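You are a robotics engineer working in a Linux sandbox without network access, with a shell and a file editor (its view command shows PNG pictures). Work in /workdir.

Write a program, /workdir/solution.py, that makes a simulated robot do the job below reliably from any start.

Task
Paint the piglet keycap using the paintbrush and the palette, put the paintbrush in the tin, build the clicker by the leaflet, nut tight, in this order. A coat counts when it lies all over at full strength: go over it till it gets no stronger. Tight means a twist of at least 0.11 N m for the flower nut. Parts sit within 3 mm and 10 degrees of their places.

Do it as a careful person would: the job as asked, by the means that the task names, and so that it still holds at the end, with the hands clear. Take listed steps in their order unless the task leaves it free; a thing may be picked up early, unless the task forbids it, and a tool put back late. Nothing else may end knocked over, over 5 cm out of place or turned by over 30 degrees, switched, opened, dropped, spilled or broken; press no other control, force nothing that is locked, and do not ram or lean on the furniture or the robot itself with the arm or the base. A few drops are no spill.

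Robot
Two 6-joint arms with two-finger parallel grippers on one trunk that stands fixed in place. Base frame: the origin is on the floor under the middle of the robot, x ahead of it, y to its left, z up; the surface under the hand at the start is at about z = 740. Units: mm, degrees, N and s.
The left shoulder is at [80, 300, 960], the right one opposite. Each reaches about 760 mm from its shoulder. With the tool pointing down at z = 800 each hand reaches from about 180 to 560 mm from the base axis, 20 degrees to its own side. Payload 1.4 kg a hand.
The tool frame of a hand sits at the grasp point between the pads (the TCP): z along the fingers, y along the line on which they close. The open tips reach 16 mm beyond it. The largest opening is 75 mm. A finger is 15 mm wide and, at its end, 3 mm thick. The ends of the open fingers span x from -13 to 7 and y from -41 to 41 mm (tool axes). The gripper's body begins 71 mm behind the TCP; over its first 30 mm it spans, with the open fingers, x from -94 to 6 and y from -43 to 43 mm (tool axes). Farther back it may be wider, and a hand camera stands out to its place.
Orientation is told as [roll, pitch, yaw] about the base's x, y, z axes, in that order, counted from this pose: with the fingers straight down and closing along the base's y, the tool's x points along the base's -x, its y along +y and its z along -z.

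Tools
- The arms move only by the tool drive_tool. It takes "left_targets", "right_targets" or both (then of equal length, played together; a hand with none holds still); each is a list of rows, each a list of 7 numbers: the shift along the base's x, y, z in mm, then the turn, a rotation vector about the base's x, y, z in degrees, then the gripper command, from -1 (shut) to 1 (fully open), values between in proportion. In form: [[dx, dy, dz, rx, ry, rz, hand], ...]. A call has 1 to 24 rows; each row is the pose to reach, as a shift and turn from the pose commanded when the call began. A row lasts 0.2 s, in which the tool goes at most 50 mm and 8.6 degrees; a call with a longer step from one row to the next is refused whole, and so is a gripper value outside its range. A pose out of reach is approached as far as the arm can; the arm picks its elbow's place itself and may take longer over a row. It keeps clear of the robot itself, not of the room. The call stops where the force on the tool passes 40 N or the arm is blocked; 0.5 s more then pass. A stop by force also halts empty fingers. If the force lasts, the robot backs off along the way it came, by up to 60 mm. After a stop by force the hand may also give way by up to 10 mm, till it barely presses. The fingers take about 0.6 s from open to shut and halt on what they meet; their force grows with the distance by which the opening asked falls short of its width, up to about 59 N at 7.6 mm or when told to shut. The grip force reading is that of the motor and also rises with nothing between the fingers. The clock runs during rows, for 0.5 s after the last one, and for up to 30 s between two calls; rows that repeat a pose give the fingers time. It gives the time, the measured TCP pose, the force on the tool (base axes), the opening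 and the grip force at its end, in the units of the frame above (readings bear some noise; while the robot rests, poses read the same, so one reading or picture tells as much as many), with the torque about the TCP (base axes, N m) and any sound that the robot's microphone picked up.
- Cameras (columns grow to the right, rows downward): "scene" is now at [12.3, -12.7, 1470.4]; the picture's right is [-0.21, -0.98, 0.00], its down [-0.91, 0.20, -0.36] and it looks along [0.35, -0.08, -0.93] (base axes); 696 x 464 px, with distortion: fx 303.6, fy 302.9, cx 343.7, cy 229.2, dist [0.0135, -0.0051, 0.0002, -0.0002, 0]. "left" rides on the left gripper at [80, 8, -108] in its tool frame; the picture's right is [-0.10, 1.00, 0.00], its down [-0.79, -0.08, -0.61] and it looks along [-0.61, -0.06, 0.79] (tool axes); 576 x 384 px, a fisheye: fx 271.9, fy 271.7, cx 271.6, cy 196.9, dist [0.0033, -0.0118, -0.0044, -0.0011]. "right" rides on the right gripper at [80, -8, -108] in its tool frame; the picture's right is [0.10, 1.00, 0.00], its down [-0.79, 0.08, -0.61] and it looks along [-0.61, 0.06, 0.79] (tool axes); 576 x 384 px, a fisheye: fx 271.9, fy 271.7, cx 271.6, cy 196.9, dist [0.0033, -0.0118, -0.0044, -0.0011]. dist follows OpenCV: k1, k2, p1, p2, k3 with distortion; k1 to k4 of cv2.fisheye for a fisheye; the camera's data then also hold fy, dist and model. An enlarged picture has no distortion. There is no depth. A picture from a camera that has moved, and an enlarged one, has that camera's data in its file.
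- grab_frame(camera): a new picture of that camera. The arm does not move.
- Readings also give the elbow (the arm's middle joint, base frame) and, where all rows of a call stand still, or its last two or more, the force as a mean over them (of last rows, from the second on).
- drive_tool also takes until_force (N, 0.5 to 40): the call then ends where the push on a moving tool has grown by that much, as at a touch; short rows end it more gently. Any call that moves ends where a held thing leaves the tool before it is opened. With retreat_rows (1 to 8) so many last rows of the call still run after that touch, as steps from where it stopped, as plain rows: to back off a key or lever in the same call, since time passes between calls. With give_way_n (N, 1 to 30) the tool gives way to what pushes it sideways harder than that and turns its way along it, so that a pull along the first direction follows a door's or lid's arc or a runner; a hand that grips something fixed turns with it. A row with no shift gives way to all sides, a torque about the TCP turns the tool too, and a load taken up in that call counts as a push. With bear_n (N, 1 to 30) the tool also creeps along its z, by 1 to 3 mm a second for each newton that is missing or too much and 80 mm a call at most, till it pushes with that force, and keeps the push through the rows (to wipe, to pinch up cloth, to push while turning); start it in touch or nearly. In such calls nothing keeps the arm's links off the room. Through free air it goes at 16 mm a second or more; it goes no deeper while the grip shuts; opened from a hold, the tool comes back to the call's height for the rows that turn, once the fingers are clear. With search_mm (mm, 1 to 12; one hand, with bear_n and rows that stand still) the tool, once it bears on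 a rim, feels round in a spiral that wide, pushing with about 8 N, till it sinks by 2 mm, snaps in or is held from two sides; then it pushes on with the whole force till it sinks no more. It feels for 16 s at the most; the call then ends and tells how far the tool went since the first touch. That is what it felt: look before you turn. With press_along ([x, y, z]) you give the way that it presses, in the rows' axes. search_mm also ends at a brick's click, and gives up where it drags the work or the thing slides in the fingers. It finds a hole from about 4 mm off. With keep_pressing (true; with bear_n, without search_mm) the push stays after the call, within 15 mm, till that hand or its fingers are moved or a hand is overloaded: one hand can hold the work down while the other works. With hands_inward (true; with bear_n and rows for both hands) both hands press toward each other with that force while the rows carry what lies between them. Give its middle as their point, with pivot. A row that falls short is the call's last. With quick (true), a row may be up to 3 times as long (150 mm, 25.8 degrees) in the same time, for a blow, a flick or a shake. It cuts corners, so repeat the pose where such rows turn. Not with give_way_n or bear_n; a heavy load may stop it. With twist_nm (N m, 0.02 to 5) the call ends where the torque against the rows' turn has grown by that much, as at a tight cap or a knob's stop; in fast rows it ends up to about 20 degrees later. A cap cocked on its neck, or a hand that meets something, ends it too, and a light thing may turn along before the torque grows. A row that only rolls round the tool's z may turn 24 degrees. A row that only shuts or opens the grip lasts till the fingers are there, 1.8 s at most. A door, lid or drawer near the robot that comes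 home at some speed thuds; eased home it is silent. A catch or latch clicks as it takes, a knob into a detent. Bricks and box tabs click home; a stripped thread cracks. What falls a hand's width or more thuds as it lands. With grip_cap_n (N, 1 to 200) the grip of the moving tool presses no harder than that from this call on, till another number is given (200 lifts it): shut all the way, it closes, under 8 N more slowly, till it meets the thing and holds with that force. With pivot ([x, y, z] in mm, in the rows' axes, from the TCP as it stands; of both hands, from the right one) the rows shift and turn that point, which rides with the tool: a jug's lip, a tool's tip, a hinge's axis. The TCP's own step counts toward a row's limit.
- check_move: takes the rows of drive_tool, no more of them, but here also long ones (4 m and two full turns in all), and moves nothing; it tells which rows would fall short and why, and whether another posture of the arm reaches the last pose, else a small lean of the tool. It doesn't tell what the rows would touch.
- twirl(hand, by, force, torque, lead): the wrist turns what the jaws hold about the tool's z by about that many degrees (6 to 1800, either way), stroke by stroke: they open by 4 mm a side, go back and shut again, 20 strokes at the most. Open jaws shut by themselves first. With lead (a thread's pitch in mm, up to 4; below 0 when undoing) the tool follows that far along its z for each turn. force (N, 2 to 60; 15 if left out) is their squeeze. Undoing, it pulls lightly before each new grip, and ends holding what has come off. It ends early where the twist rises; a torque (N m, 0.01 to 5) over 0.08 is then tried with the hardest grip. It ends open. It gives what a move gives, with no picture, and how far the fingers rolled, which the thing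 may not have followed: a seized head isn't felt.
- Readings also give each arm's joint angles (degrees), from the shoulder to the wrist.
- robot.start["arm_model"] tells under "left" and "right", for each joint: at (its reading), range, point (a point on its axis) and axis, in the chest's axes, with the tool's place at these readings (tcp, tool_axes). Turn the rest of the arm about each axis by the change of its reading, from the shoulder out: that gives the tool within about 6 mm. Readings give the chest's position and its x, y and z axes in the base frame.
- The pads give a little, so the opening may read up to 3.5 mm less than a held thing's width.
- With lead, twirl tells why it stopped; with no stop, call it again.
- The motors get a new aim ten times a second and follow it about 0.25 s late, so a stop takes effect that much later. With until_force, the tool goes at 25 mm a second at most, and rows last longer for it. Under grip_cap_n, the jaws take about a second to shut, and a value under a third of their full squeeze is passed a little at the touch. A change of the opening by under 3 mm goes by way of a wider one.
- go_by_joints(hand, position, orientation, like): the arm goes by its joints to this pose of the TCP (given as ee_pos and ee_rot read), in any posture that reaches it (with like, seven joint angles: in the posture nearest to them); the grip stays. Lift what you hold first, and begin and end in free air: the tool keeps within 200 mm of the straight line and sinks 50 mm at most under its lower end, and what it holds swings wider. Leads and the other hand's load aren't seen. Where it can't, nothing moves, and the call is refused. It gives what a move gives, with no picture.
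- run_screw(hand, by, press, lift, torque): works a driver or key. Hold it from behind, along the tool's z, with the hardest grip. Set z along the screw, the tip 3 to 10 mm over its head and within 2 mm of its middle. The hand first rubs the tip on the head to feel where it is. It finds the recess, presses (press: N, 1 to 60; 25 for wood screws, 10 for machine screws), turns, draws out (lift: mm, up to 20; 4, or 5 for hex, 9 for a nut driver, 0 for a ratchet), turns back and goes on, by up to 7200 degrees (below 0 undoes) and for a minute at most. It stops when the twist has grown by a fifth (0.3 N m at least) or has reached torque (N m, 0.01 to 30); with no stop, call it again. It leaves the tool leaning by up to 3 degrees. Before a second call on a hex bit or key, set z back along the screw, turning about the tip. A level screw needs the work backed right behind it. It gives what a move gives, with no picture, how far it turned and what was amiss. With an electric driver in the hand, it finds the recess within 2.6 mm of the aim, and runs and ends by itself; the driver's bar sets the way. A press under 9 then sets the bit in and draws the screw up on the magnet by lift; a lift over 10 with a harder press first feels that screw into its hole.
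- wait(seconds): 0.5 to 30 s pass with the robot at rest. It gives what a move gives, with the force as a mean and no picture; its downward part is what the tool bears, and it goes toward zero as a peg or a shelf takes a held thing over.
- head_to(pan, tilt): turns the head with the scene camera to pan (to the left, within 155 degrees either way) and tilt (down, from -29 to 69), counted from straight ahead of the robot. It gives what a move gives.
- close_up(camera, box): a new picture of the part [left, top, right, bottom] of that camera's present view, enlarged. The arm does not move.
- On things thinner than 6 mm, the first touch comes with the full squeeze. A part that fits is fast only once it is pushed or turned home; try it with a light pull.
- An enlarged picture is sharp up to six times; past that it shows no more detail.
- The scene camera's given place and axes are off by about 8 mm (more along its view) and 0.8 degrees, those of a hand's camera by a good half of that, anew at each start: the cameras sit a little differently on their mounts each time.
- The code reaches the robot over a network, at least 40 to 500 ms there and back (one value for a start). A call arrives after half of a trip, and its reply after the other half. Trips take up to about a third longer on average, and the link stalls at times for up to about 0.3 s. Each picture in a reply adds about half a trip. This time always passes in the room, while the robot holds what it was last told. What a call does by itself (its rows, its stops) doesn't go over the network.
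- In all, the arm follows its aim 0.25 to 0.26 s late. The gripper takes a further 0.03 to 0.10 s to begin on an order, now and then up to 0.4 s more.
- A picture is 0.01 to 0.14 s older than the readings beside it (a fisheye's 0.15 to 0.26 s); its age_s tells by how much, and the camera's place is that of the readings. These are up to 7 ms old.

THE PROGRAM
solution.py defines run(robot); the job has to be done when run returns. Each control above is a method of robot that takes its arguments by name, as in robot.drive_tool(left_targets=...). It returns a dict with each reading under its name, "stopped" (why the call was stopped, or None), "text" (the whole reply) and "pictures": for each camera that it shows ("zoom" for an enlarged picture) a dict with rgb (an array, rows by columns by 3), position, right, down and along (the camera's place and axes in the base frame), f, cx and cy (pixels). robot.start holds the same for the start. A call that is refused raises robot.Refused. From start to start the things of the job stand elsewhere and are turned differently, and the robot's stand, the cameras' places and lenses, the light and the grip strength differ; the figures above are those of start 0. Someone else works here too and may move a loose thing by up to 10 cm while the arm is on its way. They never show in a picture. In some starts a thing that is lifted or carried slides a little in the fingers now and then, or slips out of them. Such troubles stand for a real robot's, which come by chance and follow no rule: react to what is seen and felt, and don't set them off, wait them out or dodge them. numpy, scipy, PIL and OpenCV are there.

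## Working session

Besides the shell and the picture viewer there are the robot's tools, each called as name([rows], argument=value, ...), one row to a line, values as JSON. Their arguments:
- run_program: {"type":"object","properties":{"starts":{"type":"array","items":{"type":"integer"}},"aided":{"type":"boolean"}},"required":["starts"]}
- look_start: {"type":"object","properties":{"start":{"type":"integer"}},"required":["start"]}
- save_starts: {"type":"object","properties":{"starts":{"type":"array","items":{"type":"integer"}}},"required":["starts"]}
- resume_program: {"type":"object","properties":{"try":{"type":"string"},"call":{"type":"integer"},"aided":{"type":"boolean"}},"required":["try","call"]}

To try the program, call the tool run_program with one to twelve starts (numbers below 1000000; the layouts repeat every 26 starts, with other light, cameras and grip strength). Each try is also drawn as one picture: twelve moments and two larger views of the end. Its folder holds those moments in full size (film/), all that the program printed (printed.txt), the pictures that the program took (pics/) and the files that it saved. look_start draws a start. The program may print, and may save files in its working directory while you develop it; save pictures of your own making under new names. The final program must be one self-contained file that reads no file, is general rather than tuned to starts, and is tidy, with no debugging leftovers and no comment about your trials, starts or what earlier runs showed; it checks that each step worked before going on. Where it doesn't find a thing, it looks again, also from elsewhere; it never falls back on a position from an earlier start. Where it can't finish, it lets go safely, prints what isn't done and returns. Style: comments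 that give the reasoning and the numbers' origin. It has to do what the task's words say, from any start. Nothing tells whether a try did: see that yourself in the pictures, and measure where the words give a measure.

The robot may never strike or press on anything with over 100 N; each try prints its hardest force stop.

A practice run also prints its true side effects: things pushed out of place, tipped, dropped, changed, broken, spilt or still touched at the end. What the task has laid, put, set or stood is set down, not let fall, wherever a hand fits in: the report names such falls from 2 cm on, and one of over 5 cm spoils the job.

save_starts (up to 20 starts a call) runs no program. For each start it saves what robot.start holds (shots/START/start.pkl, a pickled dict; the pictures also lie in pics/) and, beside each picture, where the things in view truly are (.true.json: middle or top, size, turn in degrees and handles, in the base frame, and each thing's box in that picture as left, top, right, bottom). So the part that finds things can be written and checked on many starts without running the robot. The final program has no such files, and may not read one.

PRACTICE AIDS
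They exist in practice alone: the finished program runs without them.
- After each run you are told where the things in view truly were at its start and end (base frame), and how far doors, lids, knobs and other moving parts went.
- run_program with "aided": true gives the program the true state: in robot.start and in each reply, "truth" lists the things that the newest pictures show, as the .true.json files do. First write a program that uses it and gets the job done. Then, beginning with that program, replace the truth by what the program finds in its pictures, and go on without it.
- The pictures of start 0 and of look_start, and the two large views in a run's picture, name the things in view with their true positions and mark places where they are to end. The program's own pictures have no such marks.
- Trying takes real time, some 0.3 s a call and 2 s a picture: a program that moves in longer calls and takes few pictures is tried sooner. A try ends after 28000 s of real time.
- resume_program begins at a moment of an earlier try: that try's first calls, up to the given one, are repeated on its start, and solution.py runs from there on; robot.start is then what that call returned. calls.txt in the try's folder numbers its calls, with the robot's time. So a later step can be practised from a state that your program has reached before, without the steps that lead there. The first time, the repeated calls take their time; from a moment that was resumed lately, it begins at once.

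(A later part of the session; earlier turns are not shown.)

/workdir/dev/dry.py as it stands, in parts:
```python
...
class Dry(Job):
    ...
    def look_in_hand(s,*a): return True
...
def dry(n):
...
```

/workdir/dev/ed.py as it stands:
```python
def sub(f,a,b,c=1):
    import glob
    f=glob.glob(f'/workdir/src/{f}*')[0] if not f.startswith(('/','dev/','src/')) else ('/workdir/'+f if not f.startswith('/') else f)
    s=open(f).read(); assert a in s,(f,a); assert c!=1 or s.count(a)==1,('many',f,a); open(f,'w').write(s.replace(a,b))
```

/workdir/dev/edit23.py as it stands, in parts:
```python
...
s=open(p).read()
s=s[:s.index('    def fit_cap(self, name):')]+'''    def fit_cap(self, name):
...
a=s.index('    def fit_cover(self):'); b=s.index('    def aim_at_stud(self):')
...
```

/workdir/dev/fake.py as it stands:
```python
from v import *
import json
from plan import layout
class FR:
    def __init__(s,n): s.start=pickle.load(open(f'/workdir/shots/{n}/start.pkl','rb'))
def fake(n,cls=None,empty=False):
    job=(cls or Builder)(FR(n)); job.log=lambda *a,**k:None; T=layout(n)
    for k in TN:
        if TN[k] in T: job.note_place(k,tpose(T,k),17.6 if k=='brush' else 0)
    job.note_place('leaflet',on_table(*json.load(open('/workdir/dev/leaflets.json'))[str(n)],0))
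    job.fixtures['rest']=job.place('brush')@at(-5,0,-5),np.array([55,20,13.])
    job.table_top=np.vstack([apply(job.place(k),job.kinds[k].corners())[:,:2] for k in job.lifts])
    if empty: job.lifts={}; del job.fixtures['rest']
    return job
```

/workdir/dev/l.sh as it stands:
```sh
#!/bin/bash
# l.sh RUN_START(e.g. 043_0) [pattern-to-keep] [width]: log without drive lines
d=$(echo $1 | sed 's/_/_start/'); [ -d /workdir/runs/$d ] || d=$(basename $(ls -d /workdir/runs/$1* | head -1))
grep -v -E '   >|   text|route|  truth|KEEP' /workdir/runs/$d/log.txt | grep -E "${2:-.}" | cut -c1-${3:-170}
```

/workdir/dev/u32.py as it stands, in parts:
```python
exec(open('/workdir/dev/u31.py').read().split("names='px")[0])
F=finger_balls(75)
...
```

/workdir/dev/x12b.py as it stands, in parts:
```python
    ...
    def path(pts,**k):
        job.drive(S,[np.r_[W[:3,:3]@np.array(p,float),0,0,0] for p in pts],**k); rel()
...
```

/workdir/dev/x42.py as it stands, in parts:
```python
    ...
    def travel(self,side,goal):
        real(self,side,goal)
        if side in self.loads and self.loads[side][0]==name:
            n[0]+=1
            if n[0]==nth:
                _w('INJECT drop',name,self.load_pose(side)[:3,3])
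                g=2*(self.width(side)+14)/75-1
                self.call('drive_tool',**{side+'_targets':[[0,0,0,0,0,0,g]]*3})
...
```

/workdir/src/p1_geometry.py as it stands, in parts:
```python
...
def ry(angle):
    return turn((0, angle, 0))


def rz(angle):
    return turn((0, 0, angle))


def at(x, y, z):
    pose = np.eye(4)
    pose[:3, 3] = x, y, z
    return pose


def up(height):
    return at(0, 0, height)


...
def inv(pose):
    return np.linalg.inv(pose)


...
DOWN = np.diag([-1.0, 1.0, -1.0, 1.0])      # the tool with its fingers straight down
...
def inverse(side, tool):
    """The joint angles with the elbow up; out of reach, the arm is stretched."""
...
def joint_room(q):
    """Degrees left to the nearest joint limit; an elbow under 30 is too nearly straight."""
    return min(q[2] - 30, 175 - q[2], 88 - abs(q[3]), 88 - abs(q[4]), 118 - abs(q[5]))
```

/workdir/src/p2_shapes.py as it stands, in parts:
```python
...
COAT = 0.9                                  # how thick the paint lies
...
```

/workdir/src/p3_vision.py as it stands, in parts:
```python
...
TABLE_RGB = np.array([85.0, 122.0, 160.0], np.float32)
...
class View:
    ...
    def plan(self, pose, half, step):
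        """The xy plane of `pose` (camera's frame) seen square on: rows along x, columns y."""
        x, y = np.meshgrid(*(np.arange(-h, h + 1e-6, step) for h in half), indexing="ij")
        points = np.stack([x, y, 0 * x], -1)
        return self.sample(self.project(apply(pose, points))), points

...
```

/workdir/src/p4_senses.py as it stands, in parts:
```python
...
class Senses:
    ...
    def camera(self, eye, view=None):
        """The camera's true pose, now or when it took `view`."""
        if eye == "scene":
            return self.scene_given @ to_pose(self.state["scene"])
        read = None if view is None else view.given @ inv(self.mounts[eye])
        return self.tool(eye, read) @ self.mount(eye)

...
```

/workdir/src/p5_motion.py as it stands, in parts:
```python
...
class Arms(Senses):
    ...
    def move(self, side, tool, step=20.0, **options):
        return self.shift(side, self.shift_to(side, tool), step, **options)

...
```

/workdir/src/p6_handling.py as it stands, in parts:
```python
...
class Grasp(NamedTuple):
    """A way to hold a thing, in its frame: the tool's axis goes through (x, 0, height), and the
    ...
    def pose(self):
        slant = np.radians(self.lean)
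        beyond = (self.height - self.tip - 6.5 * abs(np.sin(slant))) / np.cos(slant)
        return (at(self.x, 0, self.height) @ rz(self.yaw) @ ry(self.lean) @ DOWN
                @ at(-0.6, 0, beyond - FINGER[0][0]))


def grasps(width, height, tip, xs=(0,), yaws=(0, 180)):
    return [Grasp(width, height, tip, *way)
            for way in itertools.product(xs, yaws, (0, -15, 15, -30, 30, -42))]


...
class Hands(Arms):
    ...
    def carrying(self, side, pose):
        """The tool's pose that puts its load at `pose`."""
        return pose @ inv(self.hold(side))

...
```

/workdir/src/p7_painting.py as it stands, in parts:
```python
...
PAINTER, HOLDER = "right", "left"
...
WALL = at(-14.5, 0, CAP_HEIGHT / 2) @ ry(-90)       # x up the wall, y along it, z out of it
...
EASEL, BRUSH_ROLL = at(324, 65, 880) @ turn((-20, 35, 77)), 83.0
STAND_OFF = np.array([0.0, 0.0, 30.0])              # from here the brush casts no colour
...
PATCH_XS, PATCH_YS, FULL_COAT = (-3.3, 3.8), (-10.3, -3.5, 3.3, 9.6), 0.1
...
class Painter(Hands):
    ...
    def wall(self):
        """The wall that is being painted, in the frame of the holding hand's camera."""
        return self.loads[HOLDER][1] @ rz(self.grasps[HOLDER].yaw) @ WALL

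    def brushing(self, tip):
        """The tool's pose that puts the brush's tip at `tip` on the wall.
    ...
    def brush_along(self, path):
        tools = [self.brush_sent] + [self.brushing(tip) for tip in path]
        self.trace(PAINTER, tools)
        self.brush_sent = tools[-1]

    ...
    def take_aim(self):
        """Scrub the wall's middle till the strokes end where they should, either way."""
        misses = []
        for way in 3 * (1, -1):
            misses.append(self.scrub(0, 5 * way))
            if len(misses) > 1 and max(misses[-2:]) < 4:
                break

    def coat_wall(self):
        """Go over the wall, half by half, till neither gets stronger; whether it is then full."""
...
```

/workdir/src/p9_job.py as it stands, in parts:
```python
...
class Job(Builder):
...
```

View /workdir/runs/075_start276/film.png

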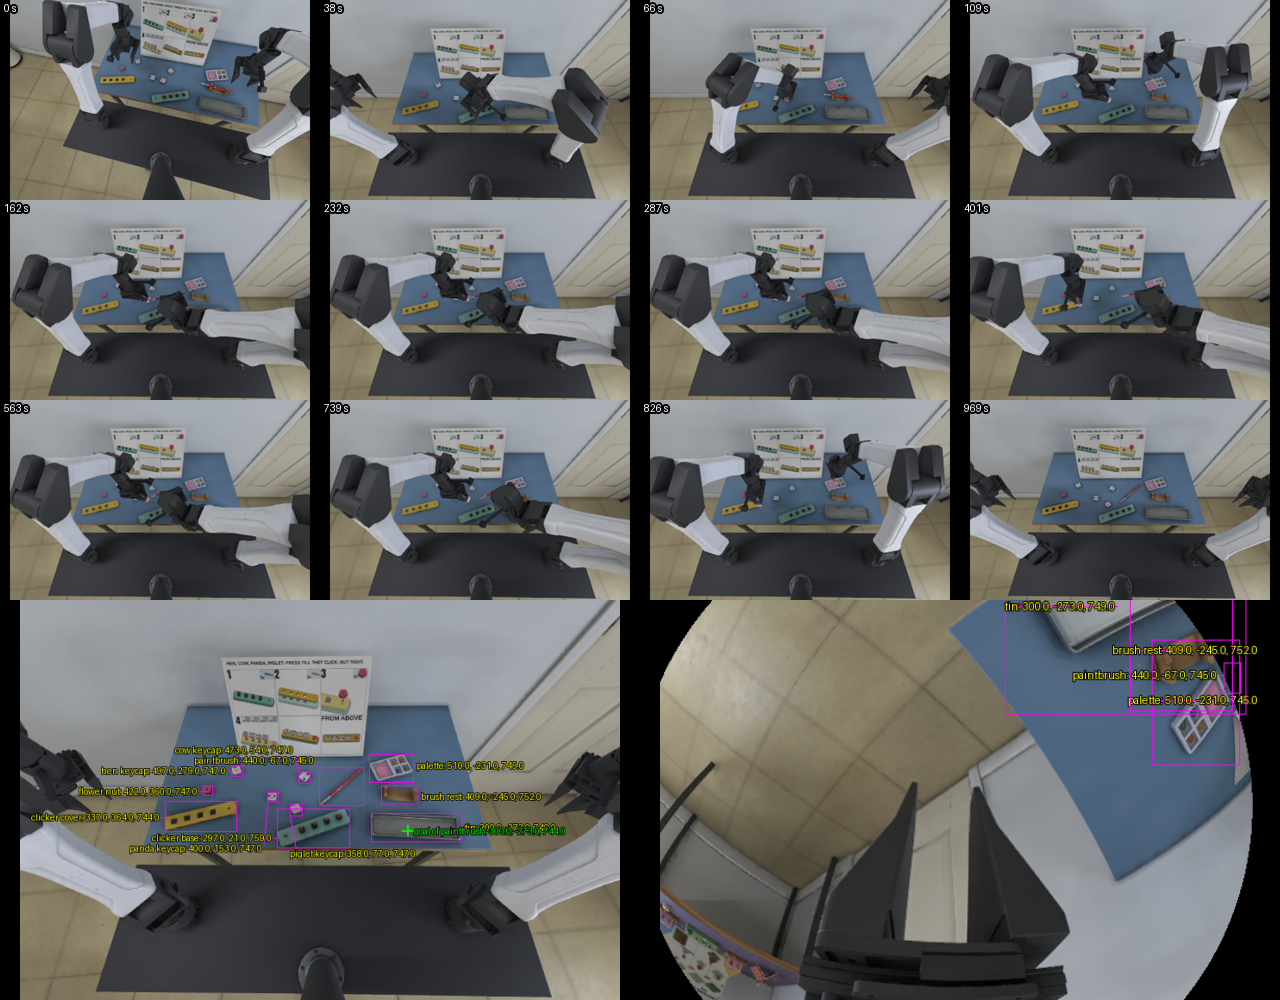

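```bash
cd /workdir; python3 - <<'E'
import cv2,numpy as np,glob,json
d='/workdir/runs/075_start276'
fs=sorted(glob.glob(d+'/pics/*.png'),key=lambda f:int(f.split('/')[-1].split('_')[0]))
sel=[f for f in fs if 52<int(f.split('/')[-1].split('_')[0])<72 or int(f.split('/')[-1].split('_')[0])>580]+[d+'/pics/018_left.png',d+'/pics/000_left.png']
ims=[]
for f in sel[:12]:
    im=cv2.resize(cv2.imread(f),(330,260),interpolation=cv2.INTER_AREA); cv2.putText(im,f.split('/')[-1],(3,14),0,.5,(0,255,255),1); ims.append(im)
while len(ims)%4: ims.append(0*ims[0])
cv2.imwrite('/workdir/view/a.png',np.vstack([np.hstack(ims[i:i+4]) for i in range(0,len(ims),4)]))
E
cat src/p5_motion.py
```

```text
# ---------------------------------------------------------------------------------------------
# Moving the arms clear of things
# ---------------------------------------------------------------------------------------------

# The left hand as balls (x, y, z, radius in the tool's frame): the gripper's round body, its motor
# and the wrist about the roll axis, then the camera, its stalk and its line of sight.
HAND_BALLS = np.array(
    [(-44 + 34 * np.cos(a), 34 * np.sin(a), -78, 18) for a in np.radians(range(0, 360, 45))]
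    + [(-44, 0, -118, 36), (-44, 0, -170, 42), (81, 9, -120, 24), (35, 0, -112, 14),
       (56, 5, -71, 0)])
# The slab that carries the shoulders (middle, half size), as the cameras show its edges.
PLATE = (at(0, 0, 822), np.array([159.0, 450.0, 35.0]))
COLUMN_RADIUS = 47.0        # of the shoulder's column and the upper arm, as check_move shows it
BODY_MARGIN = 6.0           # the soft arm is sent this far beyond where it comes to rest
OPEN, SHUT = 75.0, 0.0
LEAFLET_MARGIN = 12.0       # it is light and tips easily


def finger_balls(width):
    balls = []
    for z in (15.6, 9, 2, -6, -16, -28, -40, -53, -66):
        rear, thick = (np.interp(-z, [-row[0] for row in FINGER], [row[k] for row in FINGER])
                       for k in (1, 2))
        balls += [(x, way * (width + thick) / 2, z - min(thick / 2, 1.5), thick / 2)
                  for x in np.linspace(rear, FINGER_FRONT, 3) for way in (1, -1)]
    return np.array(balls)


def box_distances(box, balls):
    """How far each ball is from a box; below nil inside it."""
    pose, half = box
    beyond = np.abs((balls[:, :3] - pose[:3, 3]) @ pose[:3, :3]) - half
    return norm(np.maximum(beyond, 0)) + np.minimum(beyond.max(1), 0) - balls[:, 3]


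def arm_balls(side, q, hand):
    """The forearm, the wrist and the balls `hand`, in the base frame."""
    elbow, wrist, tool = arm_frames(side, q)
    links = np.vstack([np.linspace(elbow[:3, 3], wrist[:3, 3], 5), apply(wrist, (50, 0, -74))])
    return np.vstack([np.c_[links, np.full(6, 45)], np.c_[apply(tool, hand[:, :3]), hand[:, 3]]])


def hand_balls(side, width):
    return np.vstack([HAND_BALLS * (1, SIDE[side], 1, 1), finger_balls(width)])


def whole_arm(side, q, width):
    return arm_balls(side, q, hand_balls(side, width)[np.r_[:12, 13:67:5]])


def body_clearance(side, q, hand):
    """How far a hand is from the slab, the shoulder's column and its own upper arm."""
    elbow, _, tool = arm_frames(side, q)
    column = arm_root(side)[:3, 3] - np.outer((90, 60, 30), (0, 0, 1))
    shoulder = apply(arm_root(side) @ rz(q[0]), (SHOULDER_OUT, 0, 0))
    upper_arm = np.linspace(shoulder, elbow[:3, 3], 10)[:-2]
    balls = np.c_[apply(tool, hand[:, :3]), hand[:, 3]]
    apart = norm(balls[:, None, :3] - np.vstack([column, upper_arm])) - balls[:, 3:]
    return min(box_distances(PLATE, balls).min(), apart.min() - COLUMN_RADIUS)


class Room:
    """What an arm must keep clear of, with a given opening and load."""

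    def __init__(self, arms, side, width, boxes, other_arm, load=None):
        self.side, self.boxes, self.other_arm = side, boxes, other_arm
        self.joint_error, self.body_margin = arms.joint_error(side), arms.body_margin
        self.hand = hand_balls(side, width)
        self.bare_hand = self.hand[self.hand[:, 3] > 0]
        if load is not None:
            self.hand = np.vstack([self.hand, np.c_[load, np.zeros(len(load))]])

    def clearance(self, q):
        balls = arm_balls(self.side, q, self.hand)
        least = min(box_distances(box, balls).min() for box in self.boxes)
        # Only the fingers and their load come near the table.
        body = balls[:len(balls) - len(self.hand) + len(HAND_BALLS)]
        least = min(least, (body[:, 2] - body[:, 3]).min() - TABLE_Z)
        # The robot stops any move that, by its readings, would meet its own body.
        least = min(least, body_clearance(self.side, q - self.joint_error, self.bare_hand)
                    - self.body_margin)
        if self.other_arm is not None:
            apart = norm(balls[:, None, :3] - self.other_arm[:, :3])
            least = min(least, (apart - balls[:, 3:] - self.other_arm[:, 3]).min() - 15)
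        return least

    def ease(self, *tools):
        """How well the arm can take up all these poses, in mm or degrees to spare."""
        postures = [inverse(self.side, tool) for tool in tools]
        least = min(joint_room(q) for q in postures) - 3        # the readings are off by this
        return least if least <= 0 else min(least, *(self.clearance(q) for q in postures))


class Arms(Senses):
    """Moves by the true poses that Senses gives."""

    def __init__(self, robot):
        super().__init__(robot)
        self.openings = {side: OPEN for side in SIDE}
        self.fixtures = {"plate": PLATE}
        self.grip_widths = {}       # hand: the opening when it took its load
        self.lost = set()           # things to be searched for before they are used
        self.leaflet_margin, self.body_margin = LEAFLET_MARGIN, BODY_MARGIN

    def box(self, name, pose=None):
        pose = self.place(name) if pose is None else pose
        if name == "leaflet":
            lean = np.degrees(np.arctan(LEAFLET_LEAN))
            return pose @ ry(lean) @ at(50, 0, 148), np.array([50, 210, 148]) + self.leaflet_margin
        size = self.kinds[name].size
        return pose @ up(size[2] / 2), size / 2

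    def load_points(self, name, hold):
        """Points on the edges of a held thing's box, in the tool's frame."""
        length, width, height = self.kinds[name].size
        xs = np.linspace(-length / 2, length / 2, int(length / 20) + 2)
        return apply(hold, list(itertools.product(xs, (-width / 2, width / 2), (0, height))))

    def boxes(self, ignore=()):
        boxes = {**self.fixtures, **{name: self.box(name) for name in self.lifts}}
        return [box for name, box in boxes.items() if name not in ignore]

    def room(self, side, width=None, ignore=(), load=None, alone=False, table=False):
        """load: a thing and its pose in the tool's frame. alone: the other arm will make way."""
        boxes = self.boxes(ignore)
        if table:
            boxes.append((up(TABLE_Z - 500), np.array([2000.0, 2000.0, 500.0])))
        other = other_side(side)
        other_arm = None if alone else whole_arm(other, self.joints(other), self.width(other))
        return Room(self, side, self.width(side) if width is None else width, boxes, other_arm,
                    None if load is None else self.load_points(*load))

    def drive(self, side, shifts, **options):
        """Play rows; a stop that was not asked for is trouble."""
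        grip = 2 * self.openings[side] / OPEN - 1
        rows = [[*map(float, shift), float(grip)] for shift in shifts]
        stopped = self.call("drive_tool", **{side + "_targets": rows}, **options)["stopped"]
        if side in self.loads and self.width(side) < self.grip_widths[side] - 4:
            self.lose(side)
        if stopped and not options:
            raise Trouble(f"the {side} arm was stopped: {stopped}")
        if "out of reach" in self.reading["text"]:      # the rows after that one are left out
            self.body_margin += 3 * ("robot's body" in self.reading["text"])
            raise Trouble(f"the {side} arm has come to the end of its reach")
        return stopped

    def lose(self, side):
        name, _ = self.loads[side]
        self.note_place(name, self.camera(side) @ self.loads.pop(side)[1])
        self.lost.add(name)
        raise Trouble(f"the {name} slipped out of the {side} hand")

    def open_to(self, side, width):
        if width != self.openings[side]:
            self.openings[side] = min(width, OPEN)
            self.drive(side, np.zeros((2, 6)))

    def aim(self, side, tool):
        """What the motors read when the tool truly has this pose."""
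        return forward(side, inverse(side, tool) - self.joint_error(side))

    def shift_to(self, side, tool):
        return shift_between(self.read(side), self.aim(side, tool))

    def trace(self, side, tools, **options):
        """Go through poses, a row each, from the first one, which is where the tool was sent."""
        start, *aims = (self.aim(side, tool) for tool in tools)
        return self.drive(side, [shift_between(start, aim) for aim in aims], **options)

    def rise(self, side, height, step=12.0):
        self.shift(side, np.r_[0, 0, height, 0, 0, 0], step)

    def shift(self, side, shift, step=20.0, rest=2, **options):
        """Go in a straight line, `step` mm a row, and rest for the arm to catch up."""
        count = int(np.clip(max(norm(shift[:3]) / step, norm(shift[3:]) / 6) + 1, 1, 24 - rest))
        shares = np.minimum(np.arange(1, count + rest + 1) / count, 1)
        return self.drive(side, shares[:, None] * shift, **options)

    def move(self, side, tool, step=20.0, **options):
        return self.shift(side, self.shift_to(side, tool), step, **options)

    def settle(self, side, tool, within=1.0, tries=5):
        """Bring the tool to a pose within so many mm sideways and twice that in height.

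        The joints stick and then jump by millimetres, but they lag alike each time they come
        down the same way. So each correction is made in a hop of 10 mm.
        """
        for attempt in range(tries):
            shift = self.shift_to(side, tool)
            miss = max(norm(shift[:2]), abs(shift[2]) / 2, 1.5 * norm(shift[3:]))
            if miss < within and attempt:
                return
            if miss > 10:
                self.shift(side, shift, 10.0)
                continue
            share = 1.0 if miss > 1.5 else 0.7
            self.drive(side, [share * shift + (0, 0, hop, 0, 0, 0)
                              for hop in (10, 10, 7.5, 5, 2.5, 0, 0)])

    def route(self, side, goal, room):
        """Postures from here to the goal: as low as leaves 15 mm, drawn in or out if need be."""
        start, best = self.tool(side), None
        ends = [inverse(side, start), inverse(side, goal)]
        # The first and last legs need be no freer than their ends are.
        first, last = (min(15, room.clearance(q) - 1) for q in ends)
        for inward, rise in itertools.product((0, 70, -50, 150, -100), (0, 15, 30, 50, 80, 130)):
            height = min(start[2, 3], goal[2, 3]) + rise
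            corners = []
            for end, q in zip((start, goal), ends):
                back = apply(rz(q[0]), (-inward, 0, max(0, height - end[2, 3])))
                corners.append(inverse(side, at(*back) @ end))
            if min(map(joint_room, corners)) < min(0, *map(joint_room, ends)):
                continue
            legs = [self.leg(side, a, b) for a, b in
                    zip([ends[0], *corners], [*corners, ends[1]])]
            spare = min(room.clearance(q) - need for leg, need in zip(legs, (first, 15, last))
                        for q in np.linspace(leg[0], leg[-1], 2 * len(leg)))
            if best is None or spare > best[0]:
                best = spare, legs
            if spare >= 0:
                break
        self.log("route", side, inward, rise, best and best[0])  #D
        if best is None or best[0] < -9:
            raise Trouble(f"the {side} arm has no free way")
        # Each leg begins with its corner once more, so that the trailing arm does not cut it.
        return [q for leg in best[1] if np.abs(leg[0] - leg[-1]).max() > 0.01 for q in leg]

    @staticmethod
    def leg(side, start, end):
        """Even steps in the joints, within a row's 50 mm and 8.6 degrees."""
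        tools = [forward(side, q) for q in np.linspace(start, end, 9)]
        steps = np.array([shift_between(a, b) for a, b in zip(tools, tools[1:])])
        count = int(8 * max(norm(steps[:, :3]).max() / 35, norm(steps[:, 3:]).max() / 7)) + 1
        return np.linspace(start, end, count + 1)

    def travel(self, side, goal):
        load = (self.loads[side][0], self.hold(side)) if side in self.loads else None
        postures = self.route(side, goal, self.room(side, load=load, table=True))
        aims = [forward(side, q - self.joint_error(side)) for q in postures + postures[-1:]]
        start = self.read(side)
        for first in range(1, len(aims), 22):
            rows = aims[first:first + 22]
            self.drive(side, [shift_between(start, aim) for aim in rows])
            start = rows[-1]

    def park(self, side):
        if norm(self.shift_to(side, parked(side))[:3]) > 60:
            self.travel(side, parked(side))


def parked(side):
    """Swung out to its side, where the arm hides nothing and leaves the other one free."""
    return at(290, 530 * SIDE[side], 930) @ rz(45 * SIDE[side]) @ DOWN


def other_side(side):
    return "left" if side == "right" else "right"
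```

View /workdir/view/a.png

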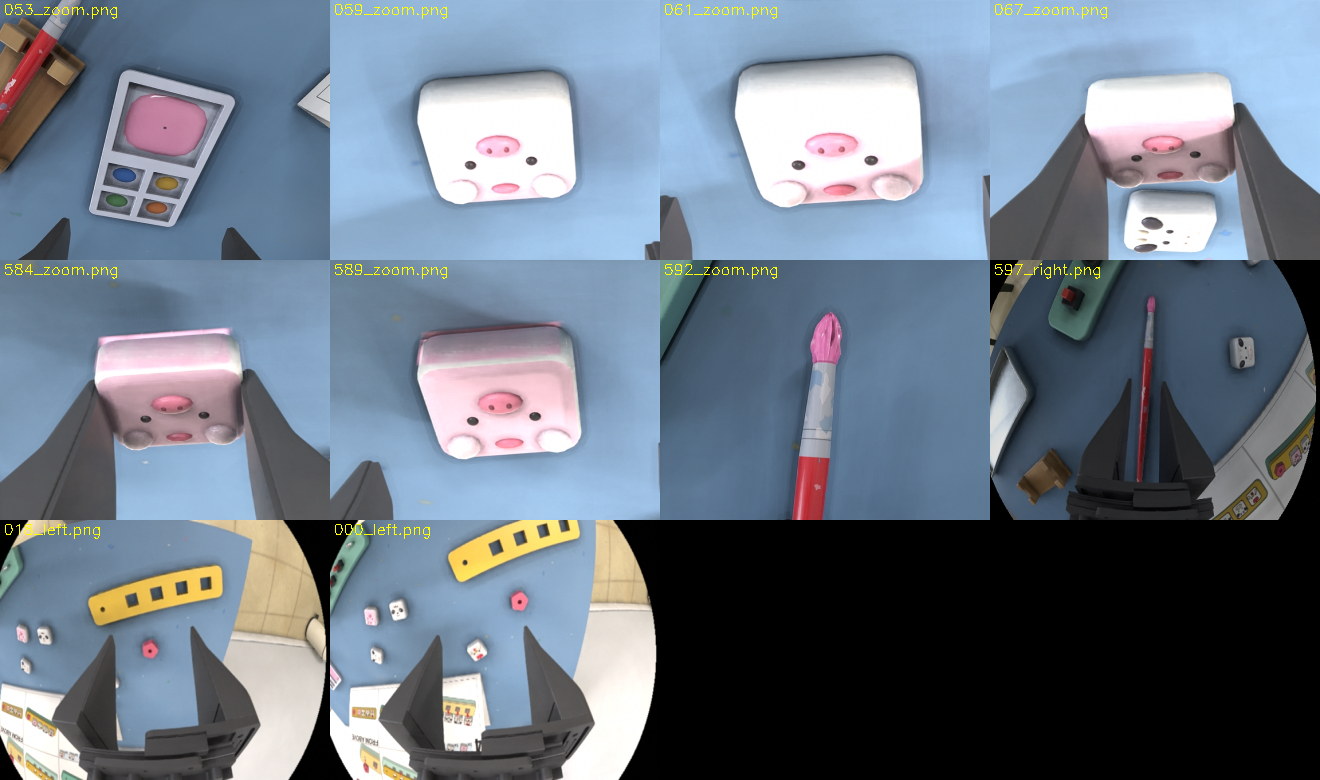

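save_starts(starts=[1000,1001,1002,1003,1004,1005,1006,1007,1008,1009,1010,1011,1012,1013,1014,1015,1016,1017,1018,1019])

```text
shots/1000: start.pkl, pics/000_scene.true.json, pics/000_right.true.json, pics/000_left.true.json
shots/1001: start.pkl, pics/000_scene.true.json, pics/000_right.true.json, pics/000_left.true.json
shots/1002: start.pkl, pics/000_scene.true.json, pics/000_right.true.json, pics/000_left.true.json
shots/1003: start.pkl, pics/000_scene.true.json, pics/000_right.true.json, pics/000_left.true.json
shots/1004: start.pkl, pics/000_scene.true.json, pics/000_right.true.json, pics/000_left.true.json
shots/1005: start.pkl, pics/000_scene.true.json, pics/000_right.true.json, pics/000_left.true.json
shots/1006: start.pkl, pics/000_scene.true.json, pics/000_right.true.json, pics/000_left.true.json
shots/1007: start.pkl, pics/000_scene.true.json, pics/000_right.true.json, pics/000_left.true.json
shots/1008: start.pkl, pics/000_scene.true.json, pics/000_right.true.json, pics/000_left.true.json
shots/1009: start.pkl, pics/000_scene.true.json, pics/000_right.true.json, pics/000_left.true.json
shots/1010: start.pkl, pics/000_scene.true.json, pics/000_right.true.json, pics/000_left.true.json
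shots/1011: start.pkl, pics/000_scene.true.json, pics/000_right.true.json, pics/000_left.true.json
shots/1012: start.pkl, pics/000_scene.true.json, pics/000_right.true.json, pics/000_left.true.json
shots/1013: start.pkl, pics/000_scene.true.json, pics/000_right.true.json, pics/000_left.true.json
shots/1014: start.pkl, pics/000_scene.true.json, pics/000_right.true.json, pics/000_left.true.json
shots/1015: start.pkl, pics/000_scene.true.json, pics/000_right.true.json, pics/000_left.true.json
shots/1016: start.pkl, pics/000_scene.true.json, pics/000_right.true.json, pics/000_left.true.json
shots/1017: start.pkl, pics/000_scene.true.json, pics/000_right.true.json, pics/000_left.true.json
shots/1018: start.pkl, pics/000_scene.true.json, pics/000_right.true.json, pics/000_left.true.json
shots/1019: start.pkl, pics/000_scene.true.json, pics/000_right.true.json, pics/000_left.true.json
```

```bash
cd /workdir; cat src/p4_senses.py | sed -n 1,280p | grep -n 'def ' ; sed -n '/^class View/,/^class Fit/p' src/p3_vision.py; grep -n 'TABLE_RGB =' -B2 -A25 src/p3_vision.py | head -70
```

```text
10:    def __init__(self):
13:    def __getitem__(self, key):
16:    def start(self, key, value, spread):
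24:    def loosen(self, key, spread, keep=1.0):
31:    def slope(self, function, keys):
40:    def doubt(self, function, keys):
45:    def update(self, miss, keys, noise):
65:    def __init__(self, robot):
82:    def call(self, control, **arguments):
86:    def read(self, side):
91:    def width(self, side):
94:    def joint_error(self, side):
97:    def joints(self, side, read=None):
100:    def tool(self, side, read=None):
104:    def mount(self, side):
107:    def camera(self, eye, view=None):
114:    def errors(self, eye):
117:    def place(self, name):
120:    def note_place(self, name, pose, lift=0.0, spread=(40, 40, 20)):
125:    def hold(self, side):
129:    def picture(self, eye, points=None, margin=8.0):
144:    def screens(self, eye, with_load=True):
155:    def find_fingers(self, side):
169:    def allow_for_travel(self, eye):
177:    def expect(self, eye, name):
184:    def take_in(self, eye, name, fit):
192:        def miss():
195:        def surprise():
207:    def look_at(self, eye, name):
236:    def look_for(self, eye, names, middle=TABLE_MIDDLE, half=TABLE_HALF, wide=None):
270:    def covers(self, name, pose):
class View:
    """One picture, balanced so that the table has the same colour in every light.

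    `usual` is the table's colour in that camera's first picture, for pictures without table.
    """

    def __init__(self, data, saturation=1.0, usual=None):
        self.f, self.fy = data["f"], data.get("fy", data["f"])
        self.middle = np.array([data["cx"], data["cy"]]) - 0.5      # pixel centres are at .5
        self.model, self.dist = data.get("model"), data.get("dist")
        left, _, right = np.linalg.svd(np.array([data["right"], data["down"], data["along"]]).T)
        self.given = at(*data["position"])
        self.given[:3, :3] = left @ right
        rgb = np.asarray(data["rgb"], np.float32)
        few = rgb[::4, ::4].reshape(-1, 3)
        # The table is the bluest large area in any picture of the work.
        blueness = np.log((few[:, 2] + 15) / (few[:, 0] + 15)) - (few[:, 1] > 1.05 * few[:, 2])
        table = few[np.abs(blueness - np.percentile(blueness, 95, method="nearest")) < 0.08]
        self.table = np.maximum(np.median(table, axis=0), 20)
        if usual is not None:
            change = np.log(self.table / usual)
            if np.ptp(change) > 0.2 or abs(change.mean()) > 0.45:
                self.table = usual
        self.rgb = rgb * (TABLE_RGB / self.table)
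        self.saturation = saturation
        self.size = np.array(rgb.shape[1::-1])

    def project(self, points):
        """Pixels of points given in the camera's frame."""
        flat, k = points[..., :2], self.dist
        if self.model == "fisheye":
            off = norm(flat) + 1e-9
            angle = np.arctan2(off, points[..., 2])
            held = np.minimum(angle, 1.5) ** 2
            flat = flat * (angle * np.polyval([*k[::-1], 1], held) / off)[..., None]
        else:
            flat = flat / np.maximum(points[..., 2:], 1.0)
            if self.model:
                held = np.minimum(norm(flat) ** 2, 2.5)[..., None]
                flat = flat * (1 + held * (k[0] + held * k[1]))
        return flat * (self.f, self.fy) + self.middle

    def shows(self, pixels, margin=3):
        return ((pixels > margin) & (pixels < self.size - 1 - margin)).all(-1)

    def sample(self, pixels):
        return cv2.remap(self.rgb, pixels.astype(np.float32), None, cv2.INTER_LINEAR)

    def plan(self, pose, half, step):
        """The xy plane of `pose` (camera's frame) seen square on: rows along x, columns y."""
        x, y = np.meshgrid(*(np.arange(-h, h + 1e-6, step) for h in half), indexing="ij")
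        points = np.stack([x, y, 0 * x], -1)
        return self.sample(self.project(apply(pose, points))), points

    def colours(self, rgb):
        """Each pixel's nearest hue; what is too dark to tell (the robot, holes) has no name."""
        log = (np.log(rgb + 4) - np.log(TABLE_RGB + 4)) / self.saturation
        red, blue = log[..., 0] - log[..., 1], log[..., 2] - log[..., 1]
        nearest = np.argmin([np.hypot(red - r, blue - b) for r, b in HUES.values()], 0)
        names = np.array(list(HUES))[nearest]
        return np.where(rgb.max(-1) < np.where(names == "white", 75, 45), "", names)


def search(view, camera, kind, middle, half, count, lift=0.0):
    """Places on the table, best first, that have the thing's colours with table all round.

    The table round it tells a thing from its drawing on the leaflet. Hidden pixels count
    neither way.
    """
    step, band = (3.0, 15.0) if kind.size[0] * kind.size[1] > 9000 else (2.0, 10.0)
    height = lift + min(0.7 * kind.size[2], 16)
    rgb, points = view.plan(inv(camera) @ at(*middle, TABLE_Z + height), half, step)
    names = view.colours(rgb)
    table = (names == "table").astype(np.float32)
    maps = [np.isin(names, colours) - table for *_, colours in kind.patches]
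    reach = int((norm(kind.size[:2]) / 2 + band) / step) + 1
    grid = np.stack(np.meshgrid(*[np.arange(-reach, reach + 1) * step] * 2, indexing="ij"), -1)
    best, best_yaw = np.full(names.shape, -1.0), np.zeros(names.shape)
    for yaw in kind.yaws:
        local, score = grid @ rz(yaw)[:2, :2], 0
        for (length, width, x, _), colour_map in zip(kind.patches, maps):
            outside = (np.abs(local - (x, 0)) - (length / 2, width / 2)).max(-1)
            inner, outer = outside < 0, (outside > step) & (outside < band + step)
            if not kind.size[2]:
                outer &= local[..., 0] < x + length / 2     # the leaflet goes on behind its foot
            weights = (0.6 * inner / inner.sum() - 0.4 * outer / outer.sum()) / len(maps)
            score += cv2.filter2D(colour_map, -1, weights.astype(np.float32),
                                  borderType=cv2.BORDER_CONSTANT)
        best_yaw[score > best] = yaw
        best = np.maximum(best, score)
    for _ in range(count):
        peak = np.unravel_index(best.argmax(), best.shape)
        if best[peak] < 0.35:
            return
        yield up(lift) @ on_table(*(middle + points[peak][:2]), best_yaw[peak])
        best[norm(points - points[peak]) < max(25, 0.4 * kind.size.max())] = -1


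class Fit:
4-# ---------------------------------------------------------------------------------------------
5-
6:TABLE_RGB = np.array([85.0, 122.0, 160.0], np.float32)
7-
8-# Hues as (ln red/green, ln blue/green), counted from the table's, in the scene camera. The hand
9-# cameras show all hues a third stronger.
10-HUES = {"table": (0, 0), "white": (0.21, -0.17), "pink": (0.55, -0.03), "rose": (0.9, -0.01),
11-        "red": (1.4, -0.08), "green": (-0.07, -0.27), "yellow": (0.4, -1.0), "wood": (0.5, -0.52)}
12-HAND_SATURATION = 1.33
13-
14-
15-class View:
16-    """One picture, balanced so that the table has the same colour in every light.
17-
18-    `usual` is the table's colour in that camera's first picture, for pictures without table.
19-    """
20-
21-    def __init__(self, data, saturation=1.0, usual=None):
22-        self.f, self.fy = data["f"], data.get("fy", data["f"])
23-        self.middle = np.array([data["cx"], data["cy"]]) - 0.5      # pixel centres are at .5
24-        self.model, self.dist = data.get("model"), data.get("dist")
25-        left, _, right = np.linalg.svd(np.array([data["right"], data["down"], data["along"]]).T)
26-        self.given = at(*data["position"])
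27-        self.given[:3, :3] = left @ right
28-        rgb = np.asarray(data["rgb"], np.float32)
29-        few = rgb[::4, ::4].reshape(-1, 3)
30-        # The table is the bluest large area in any picture of the work.
31-        blueness = np.log((few[:, 2] + 15) / (few[:, 0] + 15)) - (few[:, 1] > 1.05 * few[:, 2])
```

save_starts(starts=[1020,1021,1022,1023,1024,1025,1026,1027,1028,1029,1030,1031,1032,1033,1034,1035,1036,1037,1038,1039])

```text
shots/1020: start.pkl, pics/000_scene.true.json, pics/000_right.true.json, pics/000_left.true.json
shots/1021: start.pkl, pics/000_scene.true.json, pics/000_right.true.json, pics/000_left.true.json
shots/1022: start.pkl, pics/000_scene.true.json, pics/000_right.true.json, pics/000_left.true.json
shots/1023: start.pkl, pics/000_scene.true.json, pics/000_right.true.json, pics/000_left.true.json
shots/1024: start.pkl, pics/000_scene.true.json, pics/000_right.true.json, pics/000_left.true.json
shots/1025: start.pkl, pics/000_scene.true.json, pics/000_right.true.json, pics/000_left.true.json
shots/1026: start.pkl, pics/000_scene.true.json, pics/000_right.true.json, pics/000_left.true.json
shots/1027: start.pkl, pics/000_scene.true.json, pics/000_right.true.json, pics/000_left.true.json
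shots/1028: start.pkl, pics/000_scene.true.json, pics/000_right.true.json, pics/000_left.true.json
shots/1029: start.pkl, pics/000_scene.true.json, pics/000_right.true.json, pics/000_left.true.json
shots/1030: start.pkl, pics/000_scene.true.json, pics/000_right.true.json, pics/000_left.true.json
shots/1031: start.pkl, pics/000_scene.true.json, pics/000_right.true.json, pics/000_left.true.json
shots/1032: start.pkl, pics/000_scene.true.json, pics/000_right.true.json, pics/000_left.true.json
shots/1033: start.pkl, pics/000_scene.true.json, pics/000_right.true.json, pics/000_left.true.json
shots/1034: start.pkl, pics/000_scene.true.json, pics/000_right.true.json, pics/000_left.true.json
shots/1035: start.pkl, pics/000_scene.true.json, pics/000_right.true.json, pics/000_left.true.json
shots/1036: start.pkl, pics/000_scene.true.json, pics/000_right.true.json, pics/000_left.true.json
shots/1037: start.pkl, pics/000_scene.true.json, pics/000_right.true.json, pics/000_left.true.json
shots/1038: start.pkl, pics/000_scene.true.json, pics/000_right.true.json, pics/000_left.true.json
shots/1039: start.pkl, pics/000_scene.true.json, pics/000_right.true.json, pics/000_left.true.json
```

save_starts(starts=[1040,1041,1042,1043,1044,1045,1046,1047,1048,1049,1050,1051,1052,1053,1054,1055,1056,1057,1058,1059])

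```text
shots/1040: start.pkl, pics/000_scene.true.json, pics/000_right.true.json, pics/000_left.true.json
shots/1041: start.pkl, pics/000_scene.true.json, pics/000_right.true.json, pics/000_left.true.json
shots/1042: start.pkl, pics/000_scene.true.json, pics/000_right.true.json, pics/000_left.true.json
shots/1043: start.pkl, pics/000_scene.true.json, pics/000_right.true.json, pics/000_left.true.json
shots/1044: start.pkl, pics/000_scene.true.json, pics/000_right.true.json, pics/000_left.true.json
shots/1045: start.pkl, pics/000_scene.true.json, pics/000_right.true.json, pics/000_left.true.json
shots/1046: start.pkl, pics/000_scene.true.json, pics/000_right.true.json, pics/000_left.true.json
shots/1047: start.pkl, pics/000_scene.true.json, pics/000_right.true.json, pics/000_left.true.json
shots/1048: start.pkl, pics/000_scene.true.json, pics/000_right.true.json, pics/000_left.true.json
shots/1049: start.pkl, pics/000_scene.true.json, pics/000_right.true.json, pics/000_left.true.json
shots/1050: start.pkl, pics/000_scene.true.json, pics/000_right.true.json, pics/000_left.true.json
shots/1051: start.pkl, pics/000_scene.true.json, pics/000_right.true.json, pics/000_left.true.json
shots/1052: start.pkl, pics/000_scene.true.json, pics/000_right.true.json, pics/000_left.true.json
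shots/1053: start.pkl, pics/000_scene.true.json, pics/000_right.true.json, pics/000_left.true.json
shots/1054: start.pkl, pics/000_scene.true.json, pics/000_right.true.json, pics/000_left.true.json
shots/1055: start.pkl, pics/000_scene.true.json, pics/000_right.true.json, pics/000_left.true.json
shots/1056: start.pkl, pics/000_scene.true.json, pics/000_right.true.json, pics/000_left.true.json
shots/1057: start.pkl, pics/000_scene.true.json, pics/000_right.true.json, pics/000_left.true.json
shots/1058: start.pkl, pics/000_scene.true.json, pics/000_right.true.json, pics/000_left.true.json
shots/1059: start.pkl, pics/000_scene.true.json, pics/000_right.true.json, pics/000_left.true.json
```

save_starts(starts=[1060,1061,1062,1063,1064,1065,1066,1067,1068,1069,1070,1071,1072,1073,1074,1075,1076,1077,1078,1079])

```text
shots/1060: start.pkl, pics/000_scene.true.json, pics/000_right.true.json, pics/000_left.true.json
shots/1061: start.pkl, pics/000_scene.true.json, pics/000_right.true.json, pics/000_left.true.json
shots/1062: start.pkl, pics/000_scene.true.json, pics/000_right.true.json, pics/000_left.true.json
shots/1063: start.pkl, pics/000_scene.true.json, pics/000_right.true.json, pics/000_left.true.json
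shots/1064: start.pkl, pics/000_scene.true.json, pics/000_right.true.json, pics/000_left.true.json
shots/1065: start.pkl, pics/000_scene.true.json, pics/000_right.true.json, pics/000_left.true.json
shots/1066: start.pkl, pics/000_scene.true.json, pics/000_right.true.json, pics/000_left.true.json
shots/1067: start.pkl, pics/000_scene.true.json, pics/000_right.true.json, pics/000_left.true.json
shots/1068: start.pkl, pics/000_scene.true.json, pics/000_right.true.json, pics/000_left.true.json
shots/1069: start.pkl, pics/000_scene.true.json, pics/000_right.true.json, pics/000_left.true.json
shots/1070: start.pkl, pics/000_scene.true.json, pics/000_right.true.json, pics/000_left.true.json
shots/1071: start.pkl, pics/000_scene.true.json, pics/000_right.true.json, pics/000_left.true.json
shots/1072: start.pkl, pics/000_scene.true.json, pics/000_right.true.json, pics/000_left.true.json
shots/1073: start.pkl, pics/000_scene.true.json, pics/000_right.true.json, pics/000_left.true.json
shots/1074: start.pkl, pics/000_scene.true.json, pics/000_right.true.json, pics/000_left.true.json
shots/1075: start.pkl, pics/000_scene.true.json, pics/000_right.true.json, pics/000_left.true.json
shots/1076: start.pkl, pics/000_scene.true.json, pics/000_right.true.json, pics/000_left.true.json
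shots/1077: start.pkl, pics/000_scene.true.json, pics/000_right.true.json, pics/000_left.true.json
shots/1078: start.pkl, pics/000_scene.true.json, pics/000_right.true.json, pics/000_left.true.json
shots/1079: start.pkl, pics/000_scene.true.json, pics/000_right.true.json, pics/000_left.true.json
```

```bash
cd /workdir; cat > dev/u42.py <<'E'
import glob,re,cv2,numpy as np
def table(f):
    few=cv2.imread(f)[::4,::4,::-1].reshape(-1,3).astype(np.float32)
    b=np.log((few[:,2]+15)/(few[:,0]+15))-(few[:,1]>1.05*few[:,2])
    return np.median(few[np.abs(b-np.percentile(b,95,method='nearest'))<.08],0)
D={}
for d in glob.glob('/workdir/shots/*')+sorted(glob.glob('/workdir/runs/*_start*')):
    n=int(re.findall(r'\d+',d)[-1])
    if n in D: continue
    try: D[n]={c:table(f'{d}/pics/000_{c}.png') for c in ('left','right','scene')}
    except Exception: pass
print(len(D))
for c in ('left','right','scene'):
    o=sorted(D,key=lambda n:D[n][c][1]); g=np.array([D[n][c][1] for n in o])
    print(c,np.percentile(g,[0,5,25,50,75,95,100]))
    print('  dark',[(n,int(D[n][c][1])) for n in o[:6]]); print('  bright',[(n,int(D[n][c][1])) for n in o[::-1][:10]])
print({n:D[n]['left'] for n in (276,257,273,218,261,267,201,230)})
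E
python3 dev/u42.py
```

```text
199
left [ 65.  79.  88.  93. 100. 114. 158.]
  dark [(1048, 65), (1074, 68), (260, 72), (1068, 76), (1058, 76), (201, 76)]
  bright [(276, 158), (1071, 127), (1023, 126), (1044, 118), (1072, 117), (212, 116), (228, 115), (209, 115), (1030, 115), (257, 114)]
right [ 65.   77.   84.   90.   97.  107.2 118. ]
  dark [(1063, 65), (282, 65), (1017, 67), (1067, 70), (103, 72), (224, 74)]
  bright [(229, 118), (1010, 117), (108, 113), (104, 112), (23, 112), (280, 111), (234, 110), (232, 110), (107, 110), (207, 109)]
scene [ 67.   76.9  85.5  88.   96.  110.1 130. ]
  dark [(1077, 67), (1011, 70), (105, 71), (103, 73), (212, 73), (264, 73)]
  bright [(243, 130), (273, 121), (231, 119), (1042, 115), (1051, 114), (23, 114), (209, 113), (107, 113), (19, 113), (226, 111)]
{276: array([131., 158., 187.], dtype=float32), 257: array([ 89., 114., 147.], dtype=float32), 273: array([ 76.,  98., 122.], dtype=float32), 218: array([ 91., 114., 139.], dtype=float32), 261: array([ 65.,  85., 108.], dtype=float32), 267: array([ 82., 102., 126.], dtype=float32), 201: array([59., 76., 97.], dtype=float32), 230: array([ 64.,  85., 109.], dtype=float32)}
```

```bash
cd /workdir; dev/l.sh 073_257 '\] coat' 100 | tail -4; cd dev; cat > edit29.py <<'E'
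from ed import sub
sub('p7','''STAND_OFF = np.array([0.0, 0.0, 30.0])              # from here the brush casts no colour
''','''STAND_OFF = np.array([0.0, 0.0, 30.0])              # from here the brush casts no colour
# On the easel the wall faces the ceiling's light, and a bright camera may show it plain white,
# paint and all. It is then judged with the hand in this pose, where it faces slightly downward.
SHADE, GLARE = at(380, 230, 870) @ ry(-25) @ DOWN, 240
''')
sub('p7','''        self.bare_tint = None
''','''        self.bare_tint = None
        self.is_dazzled = False
''')
sub('p7','''    def tints(self):
        """ln(red/green) of the wall's patches."""
        view = self.look_in_hand(HOLDER)
        rgb, points = view.plan(self.wall() @ up(COAT), (7, 14), 0.2)
        tint = np.log((rgb[..., 0] * view.table[0] / TABLE_RGB[0] + 1)
                      / (rgb[..., 1] * view.table[1] / TABLE_RGB[1] + 1))
        return np.array([[tint[(np.abs(points[..., :2] - (x, y)) < 1).all(-1)].mean()
                          for y in PATCH_YS] for x in PATCH_XS])
''','''    def meet_at_easel(self):
        self.travel(HOLDER, self.carrying(HOLDER, EASEL @ rz(-self.grasps[HOLDER].yaw)))
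        self.look_in_hand(HOLDER)
        self.onlooker = self.camera(HOLDER)
        self.travel(PAINTER, self.brushing(2 * STAND_OFF))
        self.look_in_hand(PAINTER)
        self.brush_sent = self.brushing(STAND_OFF)
        self.move(PAINTER, self.brush_sent, 8.0)

    def draw_brush_back(self):
        self.brush_along([STAND_OFF * share for share in (1.5, 2, 2.5, 2.5)])

    def patch_colours(self):
        """Red and green of the wall's patches, as the camera gives them."""
        view = self.look_in_hand(HOLDER)
        rgb, points = view.plan(self.wall() @ up(COAT), (7, 14), 0.2)
        rgb = rgb * view.table / TABLE_RGB
        return np.array([[rgb[(np.abs(points[..., :2] - (x, y)) < 1).all(-1)].mean(0)[:2]
                          for y in PATCH_YS] for x in PATCH_XS])

    def tints(self):
        """ln(red/green) of the wall's patches."""
        if self.is_dazzled:
            self.draw_brush_back()
            self.travel(HOLDER, SHADE)
        colours = self.patch_colours() + 1
        self.log("patches", self.is_dazzled, colours.min((0, 1)), colours.max((0, 1)))  #D
        if self.is_dazzled:
            self.meet_at_easel()
        return np.log(colours[..., 0] / colours[..., 1])
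''')
sub('p7','''        yaw = self.grasps[HOLDER].yaw
        self.travel(HOLDER, self.carrying(HOLDER, EASEL @ rz(-yaw)))
        self.look_in_hand(HOLDER)
        self.onlooker = self.camera(HOLDER)
        self.travel(PAINTER, self.brushing(2 * STAND_OFF))
        self.look_in_hand(PAINTER)
        self.brush_sent = self.brushing(STAND_OFF)
        self.move(PAINTER, self.brush_sent, 8.0)
        if self.bare_tint is None:
            self.bare_tint = self.tints()
        self.take_aim()
        full = self.coat_wall()
        self.brush_along([STAND_OFF * share for share in (1.5, 2, 2.5, 2.5)])
''','''        self.meet_at_easel()
        if self.bare_tint is None:
            self.is_dazzled = self.patch_colours().max() > GLARE
            self.bare_tint = self.tints()
        self.take_aim()
        full = self.coat_wall()
        self.draw_brush_back()
''')
sub('p7','self.bare_walls.remove(yaw)','self.bare_walls.remove(self.grasps[HOLDER].yaw)')
E
PYTHONPATH=.:$PYTHONPATH python3 edit29.py; cat shim.py | sed -n 1,200p | grep -n 'def \|^class\|^[A-Z_]* *=' ; python3 - <<'E'
import sys; sys.path.insert(0,'/workdir/dev')
from dry import *
import dry as D
class G(Dry):
    def patch_colours(s): return np.full((2,4,2),250.)
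    def tints(s):
        Job.tints(s); return Dry.tints(s)
    def steps(s):
        return itertools.islice(Job.steps(s),4)
    def log(s,*a,**k):
        if a[0]=='route' and s.is_dazzled and len(s.notes)<3: s.notes.append(f'route {a[1]} {a[2]} {a[3]} {a[-1]:.0f}')
D.Dry=G
for n in range(0,26,1): j=D.dry(n)
print(inverse('left',SHADE),joint_room(inverse('left',SHADE)), (SHADE@inv(Grasp(29,7,2,0,0,-15).pose())@WALL)[:3,2],(EASEL@WALL)[:3,2])
E
```

```text
[357 578] coat [ 70 164 173 156] [207 196 180 158] 0 
[361 585] coat [154 163 172 155] [205 195 162 118] 0 
[365 592] coat [152 164 173 155] [206 196 180 157] 1 
[369 598] coat [153 163 173 155] [206 196 179 148] 2 
5:_TN={'base':'clicker base','cover':'clicker cover','nut':'flower nut','brush':'paintbrush','tin':'tin','palette':'palette',**{a:a+' keycap' for a in CAPS}}
6:class _G: out=None; n=0; calls=0; truth={}; clock=0; sights=[]
7:def _w(*a):
10:def _draw(fit):
17:def _log(self,*a,fit=None,sight=None,view=None,image=None,truth=None):
30:def _done(job,steps):
33:def _go(robot,left,until=0):
38:class _Robot:
39:    def __init__(s,robot): s._r=robot; s.start=robot.start; s.Refused=robot.Refused; s._note(robot.start)
40:    def _note(s,r):
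44:    def __getattr__(s,name):
45:        def f(**k):
57:def _truth(job,*names):
61:def _keep(job,tag):
63:    def plain(x):
70:def _restore(cls,robot,blob):
71:    def rich(x):
82:def run(robot):
91:KEEP_SIGHTS=True
0 OK 79 782 2s route left 0 0 54 | route left 0 0 54 | route right 0 0 30
1 OK 69 696 1s route left 0 0 54 | route left 0 0 54 | route right 0 0 30
2 OK 69 688 1s route left 0 0 54 | route left 0 0 54 | route right 0 0 30
3 OK 81 786 3s route left 0 0 54 | route left 0 0 54 | route right 0 0 30
4 OK 67 713 2s route left 0 0 52 | route left 0 0 52 | route right 0 0 30
5 OK 69 705 1s route left 0 0 54 | route left 0 0 54 | route right 0 0 30
6 OK 78 750 3s route left 0 0 54 | route left 0 0 54 | route right 0 0 30
7 OK 68 693 1s route left 0 0 54 | route left 0 0 54 | route right 0 0 30
8 OK 67 673 1s route left 0 0 54 | route left 0 0 54 | route right 0 0 30
9 OK 67 702 1s route left 0 0 54 | route left 0 0 54 | route right 0 0 30
10 OK 70 746 2s route left 0 0 54 | route left 0 0 54 | route right 0 0 30
11 OK 70 695 2s route left 0 0 54 | route left 0 0 54 | route right 0 0 30
12 OK 71 708 1s route left 0 0 54 | route left 0 0 54 | route right 0 0 30
13 OK 70 705 2s route left 0 0 54 | route left 0 0 54 | route right 0 0 30
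14 OK 67 681 1s route left 0 0 54 | route left 0 0 54 | route right 0 0 30
15 OK 67 698 1s route left 0 0 54 | route left 0 0 54 | route right 0 0 30
16 OK 69 717 2s route left 0 0 54 | route left 0 0 54 | route right 0 0 30
17 OK 69 733 2s route left 0 0 54 | route left 0 0 54 | route right 0 0 30
18 OK 68 704 1s route left 0 0 54 | route left 0 0 54 | route right 0 0 30
19 OK 70 681 1s route left 0 0 54 | route left 0 0 54 | route right 0 0 30
20 OK 67 678 2s route left 0 0 54 | route left 0 0 54 | route right 0 0 30
21 OK 66 658 2s route left 0 0 54 | route left 0 0 54 | route right 0 0 30
22 OK 67 699 2s route left 0 0 54 | route left 0 0 54 | route right 0 0 30
23 OK 71 707 2s route left 0 0 54 | route left 0 0 54 | route right 0 0 30
24 OK 68 682 2s route left 0 0 54 | route left 0 0 54 | route right 0 0 30
25 OK 69 701 2s route left 0 0 54 | route left 0 0 54 | route right 0 0 30
[-13.58   5.11 126.09  24.42   5.7   12.35] 48.912533249883566 [-0.98  0.   -0.17] [-0.1 -0.8  0.6]
```

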